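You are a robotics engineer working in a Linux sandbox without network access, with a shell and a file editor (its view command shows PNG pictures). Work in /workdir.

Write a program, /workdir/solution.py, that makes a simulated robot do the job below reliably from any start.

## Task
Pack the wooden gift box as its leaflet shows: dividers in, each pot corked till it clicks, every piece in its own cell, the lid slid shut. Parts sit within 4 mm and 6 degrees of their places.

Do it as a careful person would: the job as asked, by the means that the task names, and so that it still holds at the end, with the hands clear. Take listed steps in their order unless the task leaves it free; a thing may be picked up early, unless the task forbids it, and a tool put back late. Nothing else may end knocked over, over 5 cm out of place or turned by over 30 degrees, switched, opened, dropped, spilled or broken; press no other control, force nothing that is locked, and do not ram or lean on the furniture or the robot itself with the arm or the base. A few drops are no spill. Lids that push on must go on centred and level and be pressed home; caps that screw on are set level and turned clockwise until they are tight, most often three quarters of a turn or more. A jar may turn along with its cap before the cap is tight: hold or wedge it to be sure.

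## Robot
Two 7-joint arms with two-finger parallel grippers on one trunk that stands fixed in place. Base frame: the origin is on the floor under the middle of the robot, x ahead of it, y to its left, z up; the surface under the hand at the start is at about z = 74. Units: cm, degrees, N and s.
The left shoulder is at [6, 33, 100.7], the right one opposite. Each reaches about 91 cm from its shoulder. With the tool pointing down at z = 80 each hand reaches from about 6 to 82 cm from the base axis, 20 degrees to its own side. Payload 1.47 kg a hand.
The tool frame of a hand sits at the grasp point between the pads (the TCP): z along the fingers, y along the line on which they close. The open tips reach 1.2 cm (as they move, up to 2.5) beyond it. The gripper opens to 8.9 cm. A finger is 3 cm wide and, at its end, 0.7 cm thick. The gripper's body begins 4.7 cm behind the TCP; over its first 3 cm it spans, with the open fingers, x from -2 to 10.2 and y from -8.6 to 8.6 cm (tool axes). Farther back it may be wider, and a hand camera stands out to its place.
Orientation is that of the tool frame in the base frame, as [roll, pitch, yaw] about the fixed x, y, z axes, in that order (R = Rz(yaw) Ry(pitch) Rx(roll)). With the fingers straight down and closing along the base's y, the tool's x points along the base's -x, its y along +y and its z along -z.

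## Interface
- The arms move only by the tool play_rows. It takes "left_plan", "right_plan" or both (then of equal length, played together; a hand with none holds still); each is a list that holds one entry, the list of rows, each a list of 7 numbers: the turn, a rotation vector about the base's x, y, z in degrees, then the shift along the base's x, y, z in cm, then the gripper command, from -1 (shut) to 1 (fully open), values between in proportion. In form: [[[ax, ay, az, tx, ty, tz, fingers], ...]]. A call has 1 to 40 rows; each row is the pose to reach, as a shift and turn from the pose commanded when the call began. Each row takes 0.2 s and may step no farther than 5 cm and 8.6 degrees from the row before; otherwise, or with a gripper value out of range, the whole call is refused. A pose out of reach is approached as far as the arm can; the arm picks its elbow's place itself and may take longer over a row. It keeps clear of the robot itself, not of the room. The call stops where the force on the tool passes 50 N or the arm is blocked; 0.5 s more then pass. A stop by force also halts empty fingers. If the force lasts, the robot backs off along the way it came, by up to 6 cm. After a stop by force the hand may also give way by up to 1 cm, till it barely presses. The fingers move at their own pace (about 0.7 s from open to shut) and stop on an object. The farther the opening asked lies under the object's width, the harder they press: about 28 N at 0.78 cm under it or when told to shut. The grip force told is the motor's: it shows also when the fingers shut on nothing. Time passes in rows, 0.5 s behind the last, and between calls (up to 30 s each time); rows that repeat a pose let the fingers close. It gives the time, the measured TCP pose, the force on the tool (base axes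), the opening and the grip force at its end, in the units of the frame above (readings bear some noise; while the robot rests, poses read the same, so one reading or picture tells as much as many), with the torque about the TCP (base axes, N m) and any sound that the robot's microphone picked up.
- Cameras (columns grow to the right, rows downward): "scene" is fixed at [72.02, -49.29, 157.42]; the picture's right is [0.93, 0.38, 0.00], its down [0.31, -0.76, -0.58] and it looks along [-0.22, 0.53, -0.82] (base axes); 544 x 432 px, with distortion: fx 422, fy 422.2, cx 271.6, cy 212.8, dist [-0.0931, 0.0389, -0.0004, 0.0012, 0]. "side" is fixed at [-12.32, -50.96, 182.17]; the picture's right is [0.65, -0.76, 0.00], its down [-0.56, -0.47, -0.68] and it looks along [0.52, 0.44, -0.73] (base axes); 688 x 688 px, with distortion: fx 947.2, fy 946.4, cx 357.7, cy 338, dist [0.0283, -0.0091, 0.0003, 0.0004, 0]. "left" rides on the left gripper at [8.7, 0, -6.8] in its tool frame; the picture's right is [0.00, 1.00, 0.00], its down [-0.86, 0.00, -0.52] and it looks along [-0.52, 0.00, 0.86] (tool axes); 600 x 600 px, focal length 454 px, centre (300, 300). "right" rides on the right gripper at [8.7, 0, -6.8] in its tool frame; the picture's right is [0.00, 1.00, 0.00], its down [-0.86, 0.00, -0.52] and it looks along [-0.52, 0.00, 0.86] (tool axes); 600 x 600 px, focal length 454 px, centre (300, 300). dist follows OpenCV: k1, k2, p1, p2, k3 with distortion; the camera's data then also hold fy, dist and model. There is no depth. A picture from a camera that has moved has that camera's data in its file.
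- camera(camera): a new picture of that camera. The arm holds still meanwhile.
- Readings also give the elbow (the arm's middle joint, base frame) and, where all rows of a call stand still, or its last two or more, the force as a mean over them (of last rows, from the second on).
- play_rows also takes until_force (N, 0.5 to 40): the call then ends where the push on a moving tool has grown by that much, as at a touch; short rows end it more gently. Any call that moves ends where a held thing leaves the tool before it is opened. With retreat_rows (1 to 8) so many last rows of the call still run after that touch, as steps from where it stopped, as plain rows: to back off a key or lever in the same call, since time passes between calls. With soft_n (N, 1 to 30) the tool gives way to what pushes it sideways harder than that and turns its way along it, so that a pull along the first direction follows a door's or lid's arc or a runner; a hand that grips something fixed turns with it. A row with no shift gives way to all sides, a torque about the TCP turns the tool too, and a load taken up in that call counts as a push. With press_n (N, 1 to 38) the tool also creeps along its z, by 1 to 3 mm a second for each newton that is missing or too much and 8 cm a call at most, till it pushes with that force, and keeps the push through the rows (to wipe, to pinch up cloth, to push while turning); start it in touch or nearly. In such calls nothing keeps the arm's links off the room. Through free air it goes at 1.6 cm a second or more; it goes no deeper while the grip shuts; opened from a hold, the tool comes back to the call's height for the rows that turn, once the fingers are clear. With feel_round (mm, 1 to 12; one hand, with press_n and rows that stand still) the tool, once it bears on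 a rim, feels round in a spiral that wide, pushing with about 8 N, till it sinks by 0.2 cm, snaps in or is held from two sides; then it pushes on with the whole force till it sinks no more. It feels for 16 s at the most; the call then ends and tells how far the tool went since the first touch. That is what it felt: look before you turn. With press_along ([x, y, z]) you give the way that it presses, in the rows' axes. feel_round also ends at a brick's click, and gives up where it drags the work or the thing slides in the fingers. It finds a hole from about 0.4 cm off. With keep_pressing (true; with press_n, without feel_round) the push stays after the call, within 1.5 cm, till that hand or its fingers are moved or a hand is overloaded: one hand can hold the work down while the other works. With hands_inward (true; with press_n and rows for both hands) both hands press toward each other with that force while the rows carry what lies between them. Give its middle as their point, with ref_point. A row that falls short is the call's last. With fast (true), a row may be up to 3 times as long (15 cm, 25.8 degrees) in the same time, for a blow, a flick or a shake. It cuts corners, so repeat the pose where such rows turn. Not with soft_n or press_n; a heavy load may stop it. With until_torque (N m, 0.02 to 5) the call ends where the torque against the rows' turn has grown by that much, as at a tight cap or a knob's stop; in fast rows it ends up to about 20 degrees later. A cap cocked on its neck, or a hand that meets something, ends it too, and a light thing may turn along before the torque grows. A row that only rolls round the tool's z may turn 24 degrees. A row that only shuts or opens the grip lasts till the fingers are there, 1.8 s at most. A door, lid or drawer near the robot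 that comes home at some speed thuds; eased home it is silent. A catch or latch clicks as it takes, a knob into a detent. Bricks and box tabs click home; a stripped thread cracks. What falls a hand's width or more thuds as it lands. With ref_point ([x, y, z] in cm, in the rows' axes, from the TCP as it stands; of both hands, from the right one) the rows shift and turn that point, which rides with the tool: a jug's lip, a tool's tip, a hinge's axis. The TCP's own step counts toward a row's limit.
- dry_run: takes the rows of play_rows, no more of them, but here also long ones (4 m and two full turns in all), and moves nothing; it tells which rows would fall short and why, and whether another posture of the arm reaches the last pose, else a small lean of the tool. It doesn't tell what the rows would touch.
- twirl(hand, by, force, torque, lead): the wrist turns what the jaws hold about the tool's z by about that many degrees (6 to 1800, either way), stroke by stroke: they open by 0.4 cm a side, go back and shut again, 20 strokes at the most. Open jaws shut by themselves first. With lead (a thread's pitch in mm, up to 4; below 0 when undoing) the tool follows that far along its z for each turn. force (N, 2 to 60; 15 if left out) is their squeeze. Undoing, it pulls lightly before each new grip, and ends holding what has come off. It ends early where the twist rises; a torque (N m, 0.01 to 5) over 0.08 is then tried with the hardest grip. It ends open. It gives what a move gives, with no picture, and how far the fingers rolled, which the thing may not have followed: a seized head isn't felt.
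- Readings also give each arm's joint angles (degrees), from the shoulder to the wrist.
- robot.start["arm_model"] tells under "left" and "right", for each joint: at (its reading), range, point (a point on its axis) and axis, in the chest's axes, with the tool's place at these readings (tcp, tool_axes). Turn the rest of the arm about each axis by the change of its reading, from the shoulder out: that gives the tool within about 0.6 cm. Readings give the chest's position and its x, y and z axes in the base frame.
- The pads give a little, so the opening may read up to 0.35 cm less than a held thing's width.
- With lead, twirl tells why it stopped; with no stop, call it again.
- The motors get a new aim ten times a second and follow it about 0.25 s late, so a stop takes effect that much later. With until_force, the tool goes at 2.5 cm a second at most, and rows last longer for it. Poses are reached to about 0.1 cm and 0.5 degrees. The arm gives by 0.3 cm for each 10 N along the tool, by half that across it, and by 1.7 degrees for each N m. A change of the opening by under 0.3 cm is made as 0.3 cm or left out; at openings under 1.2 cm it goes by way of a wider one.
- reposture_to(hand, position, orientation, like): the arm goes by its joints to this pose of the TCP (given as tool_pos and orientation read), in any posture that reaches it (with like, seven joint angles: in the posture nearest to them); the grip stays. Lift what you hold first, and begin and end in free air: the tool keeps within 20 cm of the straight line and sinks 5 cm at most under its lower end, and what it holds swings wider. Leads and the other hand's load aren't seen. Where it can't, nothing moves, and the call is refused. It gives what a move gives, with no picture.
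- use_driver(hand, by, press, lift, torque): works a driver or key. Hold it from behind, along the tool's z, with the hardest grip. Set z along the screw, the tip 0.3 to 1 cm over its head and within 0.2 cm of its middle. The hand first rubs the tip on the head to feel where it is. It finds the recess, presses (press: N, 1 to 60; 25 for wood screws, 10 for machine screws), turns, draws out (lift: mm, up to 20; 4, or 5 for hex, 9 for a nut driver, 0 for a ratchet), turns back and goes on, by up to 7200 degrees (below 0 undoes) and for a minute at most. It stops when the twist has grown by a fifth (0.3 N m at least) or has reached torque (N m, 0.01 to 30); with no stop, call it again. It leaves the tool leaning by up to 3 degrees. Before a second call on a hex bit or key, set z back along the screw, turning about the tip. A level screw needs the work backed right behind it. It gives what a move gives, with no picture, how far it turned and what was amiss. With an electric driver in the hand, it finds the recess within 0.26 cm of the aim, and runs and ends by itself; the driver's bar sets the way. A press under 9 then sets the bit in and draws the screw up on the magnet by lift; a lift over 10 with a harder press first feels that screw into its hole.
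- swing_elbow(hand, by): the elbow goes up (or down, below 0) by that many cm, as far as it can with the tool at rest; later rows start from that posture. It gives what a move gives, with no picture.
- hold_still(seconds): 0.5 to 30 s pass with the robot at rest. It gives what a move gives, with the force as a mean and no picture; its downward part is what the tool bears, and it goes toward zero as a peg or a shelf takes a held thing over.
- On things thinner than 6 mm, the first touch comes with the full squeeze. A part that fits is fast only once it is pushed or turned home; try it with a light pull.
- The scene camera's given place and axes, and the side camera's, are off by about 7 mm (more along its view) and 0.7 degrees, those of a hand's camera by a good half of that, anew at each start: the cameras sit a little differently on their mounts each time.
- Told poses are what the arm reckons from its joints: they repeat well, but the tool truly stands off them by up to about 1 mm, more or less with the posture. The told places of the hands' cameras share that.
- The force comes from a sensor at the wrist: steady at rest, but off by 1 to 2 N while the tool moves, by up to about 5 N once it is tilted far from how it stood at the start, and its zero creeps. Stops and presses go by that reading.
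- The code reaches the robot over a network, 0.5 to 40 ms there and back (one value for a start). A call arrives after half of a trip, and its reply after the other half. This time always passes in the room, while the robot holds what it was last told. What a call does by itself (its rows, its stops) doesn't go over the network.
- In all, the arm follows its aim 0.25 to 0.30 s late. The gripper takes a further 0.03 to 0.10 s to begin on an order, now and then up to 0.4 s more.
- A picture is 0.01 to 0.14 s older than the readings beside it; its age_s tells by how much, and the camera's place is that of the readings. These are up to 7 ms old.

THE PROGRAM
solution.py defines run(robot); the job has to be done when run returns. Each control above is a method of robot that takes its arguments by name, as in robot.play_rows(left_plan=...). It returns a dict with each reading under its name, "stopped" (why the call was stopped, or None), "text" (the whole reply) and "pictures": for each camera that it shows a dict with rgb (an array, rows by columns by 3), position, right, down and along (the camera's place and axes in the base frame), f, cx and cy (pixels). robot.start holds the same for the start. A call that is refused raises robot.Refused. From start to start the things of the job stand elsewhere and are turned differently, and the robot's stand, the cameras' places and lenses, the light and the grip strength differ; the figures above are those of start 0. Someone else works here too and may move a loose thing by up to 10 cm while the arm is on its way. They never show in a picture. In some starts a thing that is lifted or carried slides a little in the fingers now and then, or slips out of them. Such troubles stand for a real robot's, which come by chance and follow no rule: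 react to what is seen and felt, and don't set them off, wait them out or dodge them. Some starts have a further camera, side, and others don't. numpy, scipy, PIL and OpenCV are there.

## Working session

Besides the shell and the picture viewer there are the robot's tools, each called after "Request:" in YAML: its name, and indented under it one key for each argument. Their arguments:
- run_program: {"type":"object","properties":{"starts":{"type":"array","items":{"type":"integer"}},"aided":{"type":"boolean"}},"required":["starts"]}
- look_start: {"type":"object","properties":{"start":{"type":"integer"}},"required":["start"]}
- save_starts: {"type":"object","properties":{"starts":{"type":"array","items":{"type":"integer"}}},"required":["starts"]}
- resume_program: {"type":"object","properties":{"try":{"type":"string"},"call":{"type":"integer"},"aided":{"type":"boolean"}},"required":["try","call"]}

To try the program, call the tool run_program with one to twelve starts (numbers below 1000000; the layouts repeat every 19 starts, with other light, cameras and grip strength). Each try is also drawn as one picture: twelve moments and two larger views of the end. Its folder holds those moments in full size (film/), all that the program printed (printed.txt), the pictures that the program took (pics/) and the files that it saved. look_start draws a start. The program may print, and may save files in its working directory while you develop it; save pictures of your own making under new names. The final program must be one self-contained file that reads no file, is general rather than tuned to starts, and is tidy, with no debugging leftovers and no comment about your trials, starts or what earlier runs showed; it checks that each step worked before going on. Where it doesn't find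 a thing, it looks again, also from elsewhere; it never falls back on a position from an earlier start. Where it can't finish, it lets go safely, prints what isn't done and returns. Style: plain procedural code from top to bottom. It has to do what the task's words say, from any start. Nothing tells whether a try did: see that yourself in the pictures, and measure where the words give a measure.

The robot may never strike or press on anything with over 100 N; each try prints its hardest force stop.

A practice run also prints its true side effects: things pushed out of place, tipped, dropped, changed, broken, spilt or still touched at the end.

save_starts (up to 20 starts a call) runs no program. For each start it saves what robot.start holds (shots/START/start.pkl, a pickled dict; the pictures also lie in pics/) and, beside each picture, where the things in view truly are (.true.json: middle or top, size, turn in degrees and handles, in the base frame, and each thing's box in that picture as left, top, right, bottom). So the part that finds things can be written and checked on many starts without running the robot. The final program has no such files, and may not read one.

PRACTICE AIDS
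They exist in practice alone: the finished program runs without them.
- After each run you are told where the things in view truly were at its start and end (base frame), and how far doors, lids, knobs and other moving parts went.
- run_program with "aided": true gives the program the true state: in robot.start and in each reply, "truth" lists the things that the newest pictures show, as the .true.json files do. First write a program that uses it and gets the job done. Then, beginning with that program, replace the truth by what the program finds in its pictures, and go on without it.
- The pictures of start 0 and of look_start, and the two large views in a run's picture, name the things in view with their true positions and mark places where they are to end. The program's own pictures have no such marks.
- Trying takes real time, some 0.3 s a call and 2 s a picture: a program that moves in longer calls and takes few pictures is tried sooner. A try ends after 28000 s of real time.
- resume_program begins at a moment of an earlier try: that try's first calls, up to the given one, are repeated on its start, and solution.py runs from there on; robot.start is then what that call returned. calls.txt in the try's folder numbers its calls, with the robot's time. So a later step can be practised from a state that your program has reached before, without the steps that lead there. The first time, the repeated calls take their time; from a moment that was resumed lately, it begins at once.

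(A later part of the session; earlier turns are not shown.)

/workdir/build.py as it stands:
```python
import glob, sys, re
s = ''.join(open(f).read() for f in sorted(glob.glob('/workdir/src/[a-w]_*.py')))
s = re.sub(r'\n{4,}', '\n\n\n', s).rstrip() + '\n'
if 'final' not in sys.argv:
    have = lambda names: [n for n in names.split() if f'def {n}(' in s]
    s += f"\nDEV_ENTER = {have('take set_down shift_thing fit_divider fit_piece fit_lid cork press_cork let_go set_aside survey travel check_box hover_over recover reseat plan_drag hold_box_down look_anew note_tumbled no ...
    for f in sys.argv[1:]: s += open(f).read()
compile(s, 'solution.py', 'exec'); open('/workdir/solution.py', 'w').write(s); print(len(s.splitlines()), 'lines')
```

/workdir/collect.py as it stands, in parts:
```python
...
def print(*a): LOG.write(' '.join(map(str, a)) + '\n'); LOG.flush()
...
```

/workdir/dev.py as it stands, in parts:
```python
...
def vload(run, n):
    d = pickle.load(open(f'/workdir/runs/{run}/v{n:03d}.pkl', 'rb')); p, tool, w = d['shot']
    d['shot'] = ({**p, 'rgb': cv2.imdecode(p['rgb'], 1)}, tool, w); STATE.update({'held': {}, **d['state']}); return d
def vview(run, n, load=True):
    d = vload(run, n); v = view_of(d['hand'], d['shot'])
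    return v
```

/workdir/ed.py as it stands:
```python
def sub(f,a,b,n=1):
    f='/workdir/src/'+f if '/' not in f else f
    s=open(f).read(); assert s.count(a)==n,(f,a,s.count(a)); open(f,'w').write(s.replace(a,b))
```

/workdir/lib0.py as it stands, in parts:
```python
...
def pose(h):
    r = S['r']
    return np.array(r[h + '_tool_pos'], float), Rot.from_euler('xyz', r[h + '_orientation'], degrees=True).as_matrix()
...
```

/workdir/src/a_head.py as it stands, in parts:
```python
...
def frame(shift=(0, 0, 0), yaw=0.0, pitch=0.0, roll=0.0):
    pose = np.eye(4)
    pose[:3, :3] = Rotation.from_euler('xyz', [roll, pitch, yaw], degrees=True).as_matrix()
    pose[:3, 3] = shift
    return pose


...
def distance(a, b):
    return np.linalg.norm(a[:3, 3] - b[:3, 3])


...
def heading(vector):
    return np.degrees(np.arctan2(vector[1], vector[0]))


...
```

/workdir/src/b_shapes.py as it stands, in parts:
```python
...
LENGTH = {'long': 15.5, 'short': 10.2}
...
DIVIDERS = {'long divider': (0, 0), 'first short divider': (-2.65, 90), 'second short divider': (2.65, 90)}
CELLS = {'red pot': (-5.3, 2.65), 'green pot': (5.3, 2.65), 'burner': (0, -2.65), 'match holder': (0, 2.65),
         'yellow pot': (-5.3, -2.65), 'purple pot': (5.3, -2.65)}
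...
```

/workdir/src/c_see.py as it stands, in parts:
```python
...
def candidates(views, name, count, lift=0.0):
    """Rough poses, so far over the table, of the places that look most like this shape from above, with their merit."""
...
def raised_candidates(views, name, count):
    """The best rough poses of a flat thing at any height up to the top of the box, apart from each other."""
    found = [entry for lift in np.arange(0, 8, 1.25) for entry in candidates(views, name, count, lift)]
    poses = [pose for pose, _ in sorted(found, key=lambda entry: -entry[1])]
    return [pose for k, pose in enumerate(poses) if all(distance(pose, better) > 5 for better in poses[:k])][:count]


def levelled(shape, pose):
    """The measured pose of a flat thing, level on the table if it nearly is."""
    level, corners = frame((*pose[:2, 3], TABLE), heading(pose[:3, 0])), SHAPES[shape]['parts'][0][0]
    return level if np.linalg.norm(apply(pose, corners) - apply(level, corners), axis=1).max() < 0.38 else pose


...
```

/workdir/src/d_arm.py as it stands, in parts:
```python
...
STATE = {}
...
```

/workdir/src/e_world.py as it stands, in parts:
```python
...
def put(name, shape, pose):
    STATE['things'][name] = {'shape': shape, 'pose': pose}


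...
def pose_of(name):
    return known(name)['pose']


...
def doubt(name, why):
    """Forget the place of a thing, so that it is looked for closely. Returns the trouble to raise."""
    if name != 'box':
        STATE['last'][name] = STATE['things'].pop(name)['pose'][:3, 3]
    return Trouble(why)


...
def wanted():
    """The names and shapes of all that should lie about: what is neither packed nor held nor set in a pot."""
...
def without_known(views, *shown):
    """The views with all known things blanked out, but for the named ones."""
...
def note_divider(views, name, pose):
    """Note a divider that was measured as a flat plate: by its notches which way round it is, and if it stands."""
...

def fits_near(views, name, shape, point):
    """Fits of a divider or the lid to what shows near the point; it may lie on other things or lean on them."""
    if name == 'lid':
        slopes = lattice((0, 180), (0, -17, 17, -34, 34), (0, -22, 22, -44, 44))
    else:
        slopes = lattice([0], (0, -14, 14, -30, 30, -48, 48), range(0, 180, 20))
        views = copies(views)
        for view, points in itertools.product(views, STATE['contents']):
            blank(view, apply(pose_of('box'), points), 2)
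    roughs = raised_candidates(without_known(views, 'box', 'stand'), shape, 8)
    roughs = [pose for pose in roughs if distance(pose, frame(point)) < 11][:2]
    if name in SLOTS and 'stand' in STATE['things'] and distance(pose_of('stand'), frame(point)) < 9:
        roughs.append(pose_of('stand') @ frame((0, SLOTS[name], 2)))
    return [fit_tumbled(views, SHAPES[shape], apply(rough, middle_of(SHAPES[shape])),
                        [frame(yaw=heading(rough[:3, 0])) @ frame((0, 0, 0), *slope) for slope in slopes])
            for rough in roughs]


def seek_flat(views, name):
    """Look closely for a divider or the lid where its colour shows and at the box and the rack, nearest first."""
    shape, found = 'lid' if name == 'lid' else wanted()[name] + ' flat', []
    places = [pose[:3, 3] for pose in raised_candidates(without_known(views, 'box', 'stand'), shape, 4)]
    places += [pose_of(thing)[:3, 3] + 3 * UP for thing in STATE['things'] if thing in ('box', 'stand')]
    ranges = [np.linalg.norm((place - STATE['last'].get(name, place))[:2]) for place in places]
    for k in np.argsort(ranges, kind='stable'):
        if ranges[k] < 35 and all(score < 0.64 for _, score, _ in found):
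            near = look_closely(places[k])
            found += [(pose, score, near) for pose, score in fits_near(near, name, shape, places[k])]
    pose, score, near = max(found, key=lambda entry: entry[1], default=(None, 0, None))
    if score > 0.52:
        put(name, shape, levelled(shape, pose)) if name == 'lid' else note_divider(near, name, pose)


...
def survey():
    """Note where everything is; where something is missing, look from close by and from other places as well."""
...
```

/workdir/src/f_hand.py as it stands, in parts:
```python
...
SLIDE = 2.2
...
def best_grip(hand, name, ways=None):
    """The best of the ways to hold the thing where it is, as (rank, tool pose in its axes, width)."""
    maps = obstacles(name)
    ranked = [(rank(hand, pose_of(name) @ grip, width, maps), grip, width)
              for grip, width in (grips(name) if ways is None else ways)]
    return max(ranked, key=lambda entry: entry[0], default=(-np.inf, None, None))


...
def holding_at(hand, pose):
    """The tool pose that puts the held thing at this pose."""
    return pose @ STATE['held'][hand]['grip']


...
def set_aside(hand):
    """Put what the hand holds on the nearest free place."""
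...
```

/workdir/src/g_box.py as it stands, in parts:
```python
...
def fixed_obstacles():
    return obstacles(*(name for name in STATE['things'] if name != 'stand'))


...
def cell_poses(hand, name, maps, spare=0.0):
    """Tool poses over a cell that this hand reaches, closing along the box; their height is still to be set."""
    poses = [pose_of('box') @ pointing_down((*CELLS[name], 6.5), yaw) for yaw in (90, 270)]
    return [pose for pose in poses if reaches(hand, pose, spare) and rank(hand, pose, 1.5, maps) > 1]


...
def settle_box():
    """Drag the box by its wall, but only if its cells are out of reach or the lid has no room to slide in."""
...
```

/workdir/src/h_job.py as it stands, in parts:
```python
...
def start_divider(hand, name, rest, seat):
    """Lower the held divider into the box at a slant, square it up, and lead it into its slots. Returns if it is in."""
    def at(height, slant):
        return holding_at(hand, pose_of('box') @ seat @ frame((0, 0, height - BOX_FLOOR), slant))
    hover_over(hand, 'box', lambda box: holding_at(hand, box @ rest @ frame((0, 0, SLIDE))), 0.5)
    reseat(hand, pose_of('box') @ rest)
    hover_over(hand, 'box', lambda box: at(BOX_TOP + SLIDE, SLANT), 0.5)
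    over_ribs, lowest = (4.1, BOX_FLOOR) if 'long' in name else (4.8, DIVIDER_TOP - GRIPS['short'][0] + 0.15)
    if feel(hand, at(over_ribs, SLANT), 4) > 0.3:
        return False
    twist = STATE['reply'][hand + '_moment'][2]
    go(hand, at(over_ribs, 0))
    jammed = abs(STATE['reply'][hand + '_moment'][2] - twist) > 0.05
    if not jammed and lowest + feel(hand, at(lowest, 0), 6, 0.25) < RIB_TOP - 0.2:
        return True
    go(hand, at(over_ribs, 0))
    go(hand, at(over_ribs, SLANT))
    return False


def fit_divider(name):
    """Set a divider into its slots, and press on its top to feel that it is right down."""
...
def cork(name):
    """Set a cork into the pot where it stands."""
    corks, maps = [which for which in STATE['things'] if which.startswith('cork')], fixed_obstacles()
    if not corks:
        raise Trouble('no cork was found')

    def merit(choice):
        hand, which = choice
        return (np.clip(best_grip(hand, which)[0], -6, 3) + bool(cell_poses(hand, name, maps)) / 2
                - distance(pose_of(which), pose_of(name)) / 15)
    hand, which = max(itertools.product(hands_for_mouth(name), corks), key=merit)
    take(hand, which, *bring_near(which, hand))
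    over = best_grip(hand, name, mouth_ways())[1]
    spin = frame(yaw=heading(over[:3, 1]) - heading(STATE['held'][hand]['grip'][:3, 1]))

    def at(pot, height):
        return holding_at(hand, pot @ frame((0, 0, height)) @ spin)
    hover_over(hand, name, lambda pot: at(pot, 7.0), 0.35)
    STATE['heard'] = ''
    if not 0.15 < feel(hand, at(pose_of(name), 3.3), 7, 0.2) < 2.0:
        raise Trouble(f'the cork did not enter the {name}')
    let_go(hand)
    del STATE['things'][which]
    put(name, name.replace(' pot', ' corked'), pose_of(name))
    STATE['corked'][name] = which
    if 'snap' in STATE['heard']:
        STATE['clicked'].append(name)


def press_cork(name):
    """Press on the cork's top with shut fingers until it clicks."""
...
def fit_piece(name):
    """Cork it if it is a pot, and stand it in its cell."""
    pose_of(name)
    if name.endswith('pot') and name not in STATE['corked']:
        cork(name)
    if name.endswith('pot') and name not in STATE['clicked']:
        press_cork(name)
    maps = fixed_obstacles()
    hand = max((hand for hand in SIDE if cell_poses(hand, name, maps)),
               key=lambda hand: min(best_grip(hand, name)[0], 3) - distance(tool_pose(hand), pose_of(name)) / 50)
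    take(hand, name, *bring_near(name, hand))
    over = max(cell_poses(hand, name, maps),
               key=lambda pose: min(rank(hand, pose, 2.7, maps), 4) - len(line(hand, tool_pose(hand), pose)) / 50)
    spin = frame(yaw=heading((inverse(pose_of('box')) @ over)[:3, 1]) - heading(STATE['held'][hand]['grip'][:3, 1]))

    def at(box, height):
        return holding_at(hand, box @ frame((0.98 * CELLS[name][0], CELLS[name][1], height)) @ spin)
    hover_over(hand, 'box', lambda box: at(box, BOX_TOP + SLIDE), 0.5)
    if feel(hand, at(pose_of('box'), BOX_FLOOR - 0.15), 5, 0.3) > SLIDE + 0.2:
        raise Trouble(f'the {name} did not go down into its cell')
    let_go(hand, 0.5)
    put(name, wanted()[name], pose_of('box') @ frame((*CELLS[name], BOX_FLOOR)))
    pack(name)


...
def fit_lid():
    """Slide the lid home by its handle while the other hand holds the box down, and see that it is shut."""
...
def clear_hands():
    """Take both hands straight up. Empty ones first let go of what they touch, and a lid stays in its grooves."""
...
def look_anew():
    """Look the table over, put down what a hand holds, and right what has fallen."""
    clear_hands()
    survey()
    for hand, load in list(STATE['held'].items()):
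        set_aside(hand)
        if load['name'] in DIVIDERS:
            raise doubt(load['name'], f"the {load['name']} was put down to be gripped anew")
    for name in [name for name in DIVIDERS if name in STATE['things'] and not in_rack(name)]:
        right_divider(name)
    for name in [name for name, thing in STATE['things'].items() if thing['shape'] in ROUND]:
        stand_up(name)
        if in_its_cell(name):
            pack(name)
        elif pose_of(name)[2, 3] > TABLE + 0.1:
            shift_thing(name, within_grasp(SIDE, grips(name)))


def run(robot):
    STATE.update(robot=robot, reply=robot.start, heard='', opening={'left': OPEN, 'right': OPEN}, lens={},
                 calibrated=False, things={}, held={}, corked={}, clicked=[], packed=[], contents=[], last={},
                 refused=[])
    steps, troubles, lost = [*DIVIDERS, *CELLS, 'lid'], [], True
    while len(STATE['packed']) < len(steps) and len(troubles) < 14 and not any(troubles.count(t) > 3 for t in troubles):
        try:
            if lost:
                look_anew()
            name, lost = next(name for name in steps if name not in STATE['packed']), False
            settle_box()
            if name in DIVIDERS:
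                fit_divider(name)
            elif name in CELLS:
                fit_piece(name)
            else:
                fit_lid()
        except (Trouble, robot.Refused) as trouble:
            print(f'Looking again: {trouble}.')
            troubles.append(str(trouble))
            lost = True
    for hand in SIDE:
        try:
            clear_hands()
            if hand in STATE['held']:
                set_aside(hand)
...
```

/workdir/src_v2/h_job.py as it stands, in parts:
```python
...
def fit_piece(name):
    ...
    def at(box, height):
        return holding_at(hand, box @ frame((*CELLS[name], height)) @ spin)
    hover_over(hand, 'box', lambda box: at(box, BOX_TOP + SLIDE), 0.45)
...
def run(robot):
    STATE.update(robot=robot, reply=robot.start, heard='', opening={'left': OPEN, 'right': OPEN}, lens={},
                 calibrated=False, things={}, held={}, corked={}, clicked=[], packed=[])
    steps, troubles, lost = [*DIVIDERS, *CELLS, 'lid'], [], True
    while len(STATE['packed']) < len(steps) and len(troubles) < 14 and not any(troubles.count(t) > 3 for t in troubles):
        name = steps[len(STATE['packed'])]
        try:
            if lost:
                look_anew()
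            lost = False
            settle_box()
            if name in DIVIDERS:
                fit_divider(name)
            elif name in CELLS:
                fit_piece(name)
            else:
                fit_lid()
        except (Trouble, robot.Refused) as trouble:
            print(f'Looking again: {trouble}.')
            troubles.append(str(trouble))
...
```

```bash
cd /workdir && python3 - <<'EOF'
exec(open('ed.py').read())
sub('h_job.py',"box @ frame((0.98 * CELLS[name][0], CELLS[name][1], height)) @ spin","box @ frame((*CELLS[name], height)) @ spin")
sub('h_job.py',"holding_at(hand, box @ rest @ frame((0, 0, SLIDE))), 0.5)","holding_at(hand, box @ rest @ frame((0, 0, SLIDE))), 0.33)")
sub('h_job.py','''    """Look the table over, put down what a hand holds, and right what has fallen."""
    clear_hands()
    survey()
    for hand, load in list(STATE['held'].items()):
        set_aside(hand)
        if load['name'] in DIVIDERS:
            raise doubt(load['name'], f"the {load['name']} was put down to be gripped anew")
''','''    """Look the table over, put down what a hand holds, and right what has fallen. A divider is tried once more."""
    clear_hands()
    survey()
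    for hand, load in list(STATE['held'].items()):
        if load['shape'] in LENGTH and not load.get('tried'):
            load['tried'] = True
            continue
        set_aside(hand)
        if load['name'] in DIVIDERS:
            raise doubt(load['name'], f"the {load['name']} was put down to be gripped anew")
''')
sub('e_world.py','''def fits_near(views, name, shape, point):''','''def rough_poses(views, name, shape, count):
    """Where the lid or a divider may lie, at any height, and where a divider may stand on its edge."""
    standing = candidates(without_known(views), wanted()[name], count // 2) if name in DIVIDERS else []
    return raised_candidates(without_known(views, 'box', 'stand'), shape, count) + [
        pose for pose, merit in standing if merit > 0.45]


def fits_near(views, name, shape, point):''')
sub('e_world.py','''    roughs = raised_candidates(without_known(views, 'box', 'stand'), shape, 8)
    roughs = [pose for pose in roughs if distance(pose, frame(point)) < 11][:2]
''','''    roughs = [pose for pose in rough_poses(views, name, shape, 8) if distance(pose, frame(point)) < 11][:3]
''')
sub('e_world.py',"places = [pose[:3, 3] for pose in raised_candidates(without_known(views, 'box', 'stand'), shape, 4)]","places = [pose[:3, 3] for pose in rough_poses(views, name, shape, 4)]")
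EOF
cat > tmp/up.py <<'EOF'
exec(open('/workdir/dev.py').read())
for run,a,b,s in (('018_start107',35,43,None),('016_start5',26,34,None),('016_start17',39,47,None)):
    vs=[vview(run,n) for n in range(a,b)]; T={t['name']+str(t['centre']):t for n in range(a,b) for t in vload(run,n)['truth'] if 'divider' in t['name']}
    d=vload(run,b); print(run,list(STATE['things'])[:4],[(t['name'][:5],t['centre'],t['tilt']) for t in T.values()])
    for kind in LENGTH:
        print(' ',kind,[(p[:2,3].round(1).tolist(),round(heading(p[:3,0])),round(float(m),2)) for p,m in candidates(without_known(vs),kind,4)])
        print('   flat',[(p[:3,3].round(1).tolist()) for p in raised_candidates(without_known(vs,'box','stand'),kind+' flat',4)])
EOF
python3 tmp/up.py
```

```text
018_start107 ['stand', 'first short divider', 'second short divider', 'box'] [('long ', [48.2, 11.2, 75.7], 0), ('short', [61.5, 25.5, 76.1], 0), ('short', [61.5, 21.9, 76.1], 0)]
  long [([48.4, 10.8], 108, 0.63), ([63.2, 58.4], 0, 0.55), ([46.8, 58.8], 0, 0.55), ([56.8, 58.8], 0, 0.51)]
   flat [[47.6, 52.8, 81.5], [58.8, 52.8, 81.5]]
  short [([47.6, 13.6], 108, 0.69), ([48.8, 8.8], 108, 0.67), ([65.6, 58.4], 0, 0.59), ([44.4, 58.8], 0, 0.56)]
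   flat [[61.6, 52.8, 81.5], [62.0, 57.6, 74.0], [45.2, 52.8, 81.5], [47.6, 49.2, 74.0]]
016_start5 ['stand', 'first short divider', 'second short divider', 'box'] [('long ', [59.5, 6.4, 75.7], 18), ('short', [66.5, 10.5, 76.1], 0), ('short', [66.6, 6.9, 76.1], 0)]
  long [([60.0, 6.0], 162, 0.63), ([86.8, 38.8], 90, 0.44), ([86.8, 39.2], 90, 0.44), ([86.8, 39.6], 90, 0.44)]
   flat [[45.6, 51.6, 74.0], [51.6, 52.4, 81.5], [76.0, 51.2, 74.0], [67.6, 51.6, 81.5]]
  short [([86.8, 40.8], 90, 0.63), ([58.0, 6.8], 162, 0.61), ([62.4, 5.2], 162, 0.6), ([77.2, 50.4], 90, 0.5)]
   flat [[85.2, 40.0, 81.5], [73.6, 47.6, 81.5], [52.8, 34.4, 74.0], [85.6, -19.6, 76.5]]
016_start17 ['stand', 'box', 'lid', 'red pot'] [('long ', [55.5, 13.3, 76.3], 0), ('short', [55.1, 10.7, 76.3], 0), ('short', [49.6, -3.2, 74.1], 90), ('short', [28.9, -45.8, 101.7], 90), ('short', [28.9, -45.9, 101.7], 90), ('short', [45.9, -32.0, 107.2], 91), ('short', [65.9, -31.1, 107.2], 90), ('short', [66.0, -7.0, 107.2], 90)]
  long [([44.4, 58.8], 0, 0.56), ([53.2, 58.8], 0, 0.47), ([56.4, -31.6], 6, 0.32), ([59.2, -31.2], 6, 0.3)]
   flat [[43.6, 56.0, 76.5], [56.0, -30.0, 75.2], [74.8, 13.6, 80.2], [76.4, 20.0, 80.2]]
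  short [([46.8, 58.8], 0, 0.57), ([40.4, 58.8], 0, 0.55), ([55.6, 58.8], 0, 0.44), ([58.4, -31.6], 0, 0.43)]
   flat [[42.4, 52.8, 81.5], [42.8, 53.6, 75.2], [58.4, -30.0, 75.2], [57.6, -26.4, 81.5]]
```

```bash
cd /workdir && python3 - <<'EOF'
exec(open('ed.py').read())
sub('e_world.py',"wanted()[name], count // 2)","wanted()[name], count)")
sub('e_world.py',"def seek_flat(views, name):","def seek_flat(views, name, least):")
sub('e_world.py',"    if score > 0.52:\n        put(name, shape, levelled(shape, pose)) if name == 'lid' else note_divider(near, name, pose)","    if score > least and name == 'lid':\n        put(name, shape, levelled(shape, pose))\n    elif score > least:\n        note_divider(near, name, pose)")
sub('e_world.py',"                seek_flat(views, name)","                seek_flat(views, name, 0.52 if shift else 0.42)")
EOF
cat > tmp/res.py <<'EOF'

# resume from a pickled state: RES = (path of v/s pkl, s pkl for clutter)
_orig_look = look_anew
def look_anew():
    if not _N.get('loaded'):
        _N['loaded'] = 1; robot = STATE['robot']
        STATE.update(pickle.load(open(RES[1], 'rb'))); st = pickle.load(open(RES[0], 'rb')); STATE.update(st.get('state', st))
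        STATE.update(robot=robot, reply=robot.start); STATE.setdefault('refused', [])
    _orig_look()
EOF
sed -n 186,192p runs/018_start107/log.txt | cut -c1-120; sed -n 186,192p runs/016_start5/log.txt | cut -c1-120; ls runs/018_start107/s*.pkl runs/016_start5/s*.pkl
```

```text
 221.4       let_go left
 222.3         . 129 play l 1  [48.07 11.16 77.70 y-254.7 t0.1] w 1.89 F [-0.3, 0.1, 0.2] M [-0.02, -0.06, 0.01] j [42, 
 223.7         . 130 play l 4  [47.98 11.16 83.24 y-254.7 t0.2] w 1.89 F [-0.2, 0.2, -0.2] M [-0.02, -0.04, 0.0] j [49, 
 223.7   TROUBLE the long divider was put down to be gripped anew
 223.7 look_anew
 224.7   . 131 play l 1  [47.99 11.16 83.23 y-254.7 t0.2] w 2.39 F [-0.4, 0.0, 0.0] M [-0.01, -0.07, 0.0] j [48, -19, -3
 226.4   . 132 play l 6  [48.07 11.15 91.05 y-254.7 t0.2] w 2.39 F [-0.1, -0.3, -0.3] M [0.04, -0.01, 0.0] j [53, -7, -4
 207.2       . 110 play l 18  [53.31 -7.21 87.30 y-229.4 t0.4] w 0.0 F [-0.2, -0.3, 0.5] M [0.05, -0.02, 0.01] j [20, -1
 208.4       . 111 play l 3  [53.32 -7.19 87.30 y-229.3 t0.4] w 0.0 F [-0.3, -0.3, 0.6] M [0.06, -0.04, 0.02] j [20, -13
 208.4       TROUBLE the long divider slipped out of the fingers
 208.4 look_anew
 209.4   . 112 play l 1  [53.32 -7.19 87.30 y-229.3 t0.4] w 0.42 F [-0.3, -0.2, 0.5] M [0.04, -0.05, 0.02] j [20, -13, -
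 210.5   . 113 play l 3  [53.34 -7.17 91.01 y-229.3 t0.4] w 0.42 F [-0.1, -0.1, 0.1] M [0.01, -0.01, 0.01] j [20, -12, -
 210.5   survey
runs/016_start5/s016.pkl
runs/016_start5/s073.pkl
runs/016_start5/s121.pkl
runs/016_start5/s169.pkl
runs/016_start5/s217.pkl
runs/018_start107/s016.pkl
runs/018_start107/s034.pkl
runs/018_start107/s082.pkl
runs/018_start107/s130.pkl
runs/018_start107/s178.pkl
runs/018_start107/s226.pkl
```

```bash
cd /workdir && echo "RES=('/workdir/runs/018_start107/v035.pkl','/workdir/runs/018_start107/s034.pkl')" > tmp/res_cfg.py && python3 build.py tmp/res_cfg.py tmp/res.py
```

```text
2060 lines
```

Request:
resume_program:
  try: "018_start107"
  call: 132
  aided: true

```text
start 107: the program ran to its end; ended at 866 s after 349 calls; force stops 0; side effects: none; picture: runs/019_start107/film.png
truly, at the start (base frame, cm): gift box middle [66.9, 2.9, 77.7], turned -177.0 degrees; long divider middle [61.5, 29.1, 76.1], turned 0.0 degrees; short divider middle [61.5, 25.5, 76.1], turned 0.0 degrees; short divider middle [61.5, 21.9, 76.1], turned 0.0 degrees; red pot middle [44.8, 4.8, 76.2], turned -176.0 degrees; green pot middle [48.6, 27.7, 76.2], turned 46.0 degrees; purple pot middle [51.6, 17.4, 76.2], turned -55.0 degrees; yellow pot middle [40.1, 32.5, 76.2], turned 163.0 degrees; brass burner middle [47.3, -11.2, 76.8], turned 116.0 degrees; match holder middle [42.0, -25.7, 76.8], turned 110.0 degrees; sliding lid middle [61.0, -19.7, 75.0], turned -101.0 degrees; cork middle [36.8, 4.7, 75.0], turned -100.0 degrees; cork middle [49.5, -2.8, 75.0], turned -40.0 degrees; cork middle [53.2, 8.4, 75.0], turned -145.0 degrees; cork middle [40.9, -10.5, 75.0], turned -100.0 degrees; pin tamper middle [62.5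, -36.0, 77.5], turned 0.0 degrees
truly, at the end (base frame, cm): gift box middle [62.6, 2.5, 77.7], turned -118.0 degrees; long divider middle [62.5, 2.5, 76.3], turned 62.0 degrees; short divider middle [63.8, 4.8, 76.3], turned -28.0 degrees; short divider middle [61.3, 0.1, 76.3], turned -28.0 degrees; red pot middle [67.3, 5.8, 76.8], turned -113.0 degrees; green pot middle [62.3, -3.5, 76.8], turned 96.0 degrees; purple pot middle [57.6, -1.0, 76.8], turned 5.0 degrees; yellow pot middle [62.7, 8.3, 76.8], turned 69.0 degrees; brass burner middle [60.3, 3.7, 77.4], turned -152.0 degrees; match holder middle [65.1, 1.1, 77.4], turned 142.0 degrees; sliding lid middle [62.4, 2.2, 81.6], turned -118.0 degrees; cork middle [67.3, 5.8, 79.4], turned -127.0 degrees; cork middle [62.3, -3.5, 79.4], turned 90.0 degrees; cork middle [62.7, 8.3, 79.4], turned 54.0 degrees; cork middle [57.6, -1.0, 79.4], turned 0.0 degrees; mould half middle [42.3, -40.0, 76.3], turned -90.0 degrees
truly, parts that move: mailer right inner wall turns from 90 (shut) to 0 (open) degrees: 0 at the start, 0 to 0 on the way, 0 at the end
The box is packed and shut.
VERDICT ok worst 0.22
```

```bash
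cd /workdir && ls runs/019_start107 | grep -v -E "^v[0-9]+.pkl" | tr '\n' ' '; ls runs/019_start107/film | tr '\n' ' '; cat runs/019_start107/printed.txt; python3 - <<'EOF'
exec(open('ed.py').read())
sub('h_job.py','''    corks, maps = [which for which in STATE['things'] if which.startswith('cork')], fixed_obstacles()
''','''    corks = [which for which in STATE['things'] if which.startswith('cork')]
''')
sub('h_job.py','''        return (np.clip(best_grip(hand, which)[0], -6, 3) + bool(cell_poses(hand, name, maps)) / 2
                - distance(pose_of(which), pose_of(name)) / 15)
''','''        return np.clip(best_grip(hand, which)[0], -6, 3) - distance(pose_of(which), pose_of(name)) / 15
''')
sub('h_job.py','''    """Cork it if it is a pot, and stand it in its cell."""
    pose_of(name)
    if name.endswith('pot') and name not in STATE['corked']:
        cork(name)
    if name.endswith('pot') and name not in STATE['clicked']:
        press_cork(name)
''','''    """Stand a piece in its cell."""
''')
sub('h_job.py','''def run(robot):''','''def next_step():
    """Do the first thing that is still to be done: the dividers, the corks, the pieces, the lid."""
    dividers, pieces = ([name for name in names if name not in STATE['packed']] for names in (DIVIDERS, CELLS))
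    pots = [name for name in pieces if name.endswith('pot') and name not in STATE['clicked']]
    settle_box()
    if dividers:
        fit_divider(dividers[0])
    elif pots and pots[0] not in STATE['corked']:
        cork(pots[0])
    elif pots:
        press_cork(pots[0])
    elif pieces:
        fit_piece(pieces[0])
    else:
        fit_lid()


def run(robot):''')
sub('h_job.py','''            name, lost = next(name for name in steps if name not in STATE['packed']), False
            settle_box()
            if name in DIVIDERS:
                fit_divider(name)
            elif name in CELLS:
                fit_piece(name)
            else:
                fit_lid()
''','''            lost = False
            next_step()
''')
EOF
ls start0/pics
```

```text
calls.txt end.pkl film film.png log.txt pics printed.txt s012.pkl solution.py 00_0s.png 01_36s.png 02_63s.png 03_120s.png 04_150s.png 05_212s.png 06_266s.png 07_395s.png 08_488s.png 09_673s.png 10_788s.png 11_866s.png The box is packed and shut.
VERDICT ok worst 0.22
000_left.json
000_left.png
000_right.json
000_right.png
000_scene.json
000_scene.png
000_side.json
000_side.png
```

View /workdir/runs/019_start107/film.png

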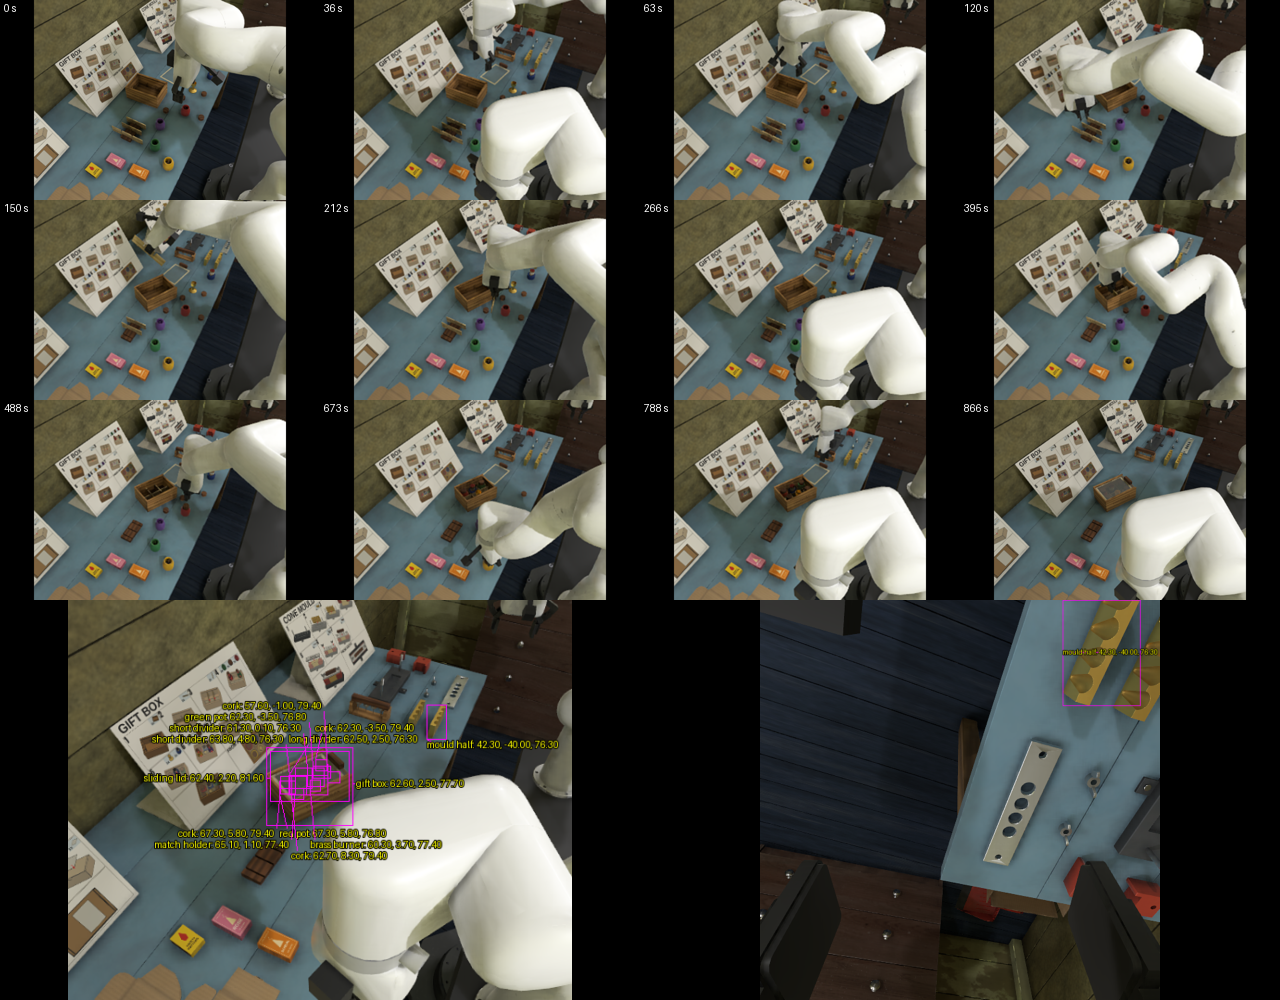

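```bash
cd /workdir && cat > tmp/leaf.py <<'EOF'
import json,glob,cv2,numpy as np,pickle,os
ims=[]
for s in range(19):
    st=pickle.load(open(f'/workdir/shots/{s}/start.pkl','rb')); best=None
    for f in glob.glob(f'/workdir/shots/{s}/pics/*.true.json'):
        T=json.load(open(f)); T=T if isinstance(T,list) else T.get('things',T)
        long=[t for t in T if t['name']=='long divider']
        if long: rx,ry=long[0]['centre'][:2]
    for cam,p in st['pictures'].items():
        if cam not in('side','scene'): continue
        R=np.c_[p['right'],p['down'],p['along']]
        u,v=np.meshgrid(np.linspace(0,1,400),np.linspace(0,1,300))
        cy=ry-3.6-14.5+0; P=np.dstack([rx+15+ (1-v)*21, cy+24-48*u, 74+(1-v)*28])
        L=(P-p['position'])@R; x=L[...,:2]/L[...,2:]; r2=(x**2).sum(-1,keepdims=True); d=p.get('dist',[0]*5)
        uv=x*(1+d[0]*r2+d[1]*r2**2)*p['f']+[p['cx'],p['cy']]
        im=cv2.remap(p['rgb'],uv.astype(np.float32),None,cv2.INTER_CUBIC)
        sc=(im.min(axis=2)>90).mean()*p['f']/np.linalg.norm(P[150,200]-p['position'])*abs((P[150,200]-p['position'])@[.8,0,-.6])/np.linalg.norm(P[150,200]-p['position'])
        if best is None or sc>best[0]: best=(sc,im,s)
    ims.append(best)
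ims=sorted(ims,key=lambda b:-b[0])[:6]; print([b[2] for b in ims])
W=np.vstack([np.hstack([b[1] for b in ims[k:k+3]]) for k in (0,3)]); cv2.imwrite('/workdir/tmp/o.png',W[...,::-1])
EOF
python3 tmp/leaf.py
```

```text
[0, 1, 10, 11, 5, 15]
```

View /workdir/tmp/o.png

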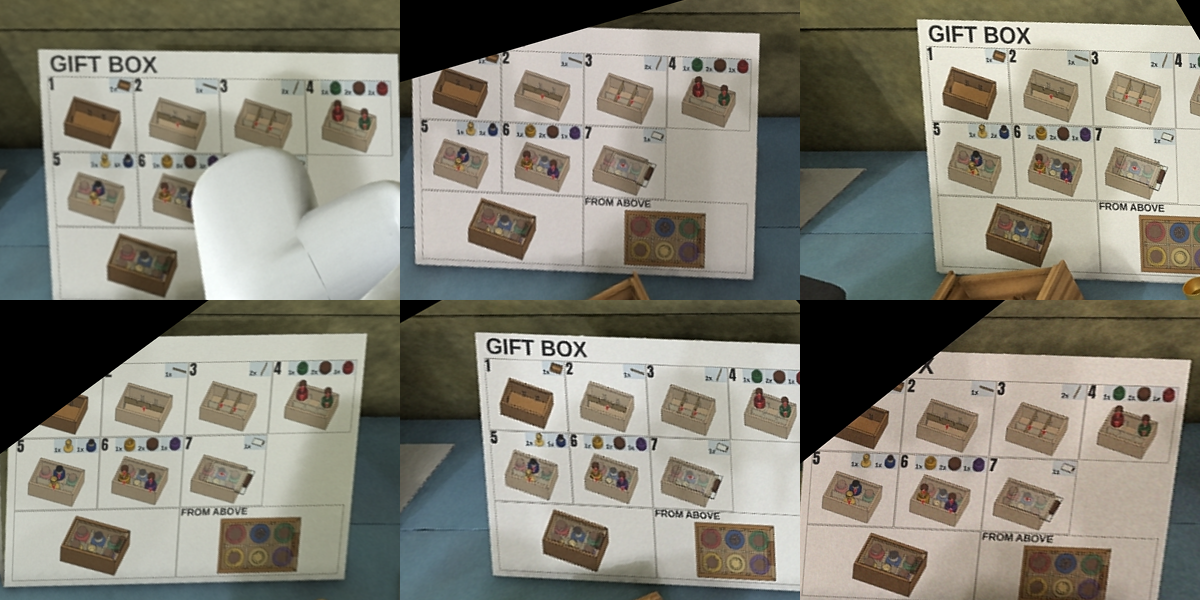

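```bash
cd /workdir; python3 build.py final && awk 'length>120 {print FILENAME": "FNR}' solution.py; python3 - <<'EOF'
import ast,re
s=open('/workdir/solution.py').read(); t=ast.parse(s)
names=[n.name for n in t.body if isinstance(n,ast.FunctionDef)]+[x.id for n in t.body if isinstance(n,ast.Assign) for tg in n.targets for x in ast.walk(tg) if isinstance(x,ast.Name)]
print('unused',[n for n in names if len(re.findall(r'\b'+n+r'\b',s))<2])
import builtins
used={x.id for x in ast.walk(t) if isinstance(x,ast.Name) and isinstance(x.ctx,ast.Load)}
defined={x.id for x in ast.walk(t) if isinstance(x,ast.Name) and not isinstance(x.ctx,ast.Load)}|{x.name for x in ast.walk(t) if isinstance(x,(ast.FunctionDef,ast.ClassDef,ast.ExceptHandler))}|{x.arg for x in ast.walk(t) if isinstance(x,ast.arg)}|{a.asname or a.name for x in ast.walk(t) if isinstance(x,(ast.Import,ast.ImportFrom)) for a in x.names}
print('undefined',used-defined-set(dir(builtins)))
for f in t.body:
    if isinstance(f,ast.FunctionDef):
        st={x.id for x in ast.walk(f) if isinstance(x,ast.Name) and isinstance(x.ctx,ast.Store)}|{x.arg for x in ast.walk(f) if isinstance(x,ast.arg)}; ld={x.id for x in ast.walk(f) if isinstance(x,ast.Name) and isinstance(x.ctx,ast.Load)}
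        if st-ld-{'_'}: print(f.name,'unused locals',st-ld-{'_'})
EOF
python3 build.py
```

```text
1951 lines
solution.py: 503
solution.py: 525
solution.py: 1181
solution.py: 1201
solution.py: 1307
solution.py: 1818
unused ['run']
undefined set()
start_lid unused locals {'box'}
2055 lines
```

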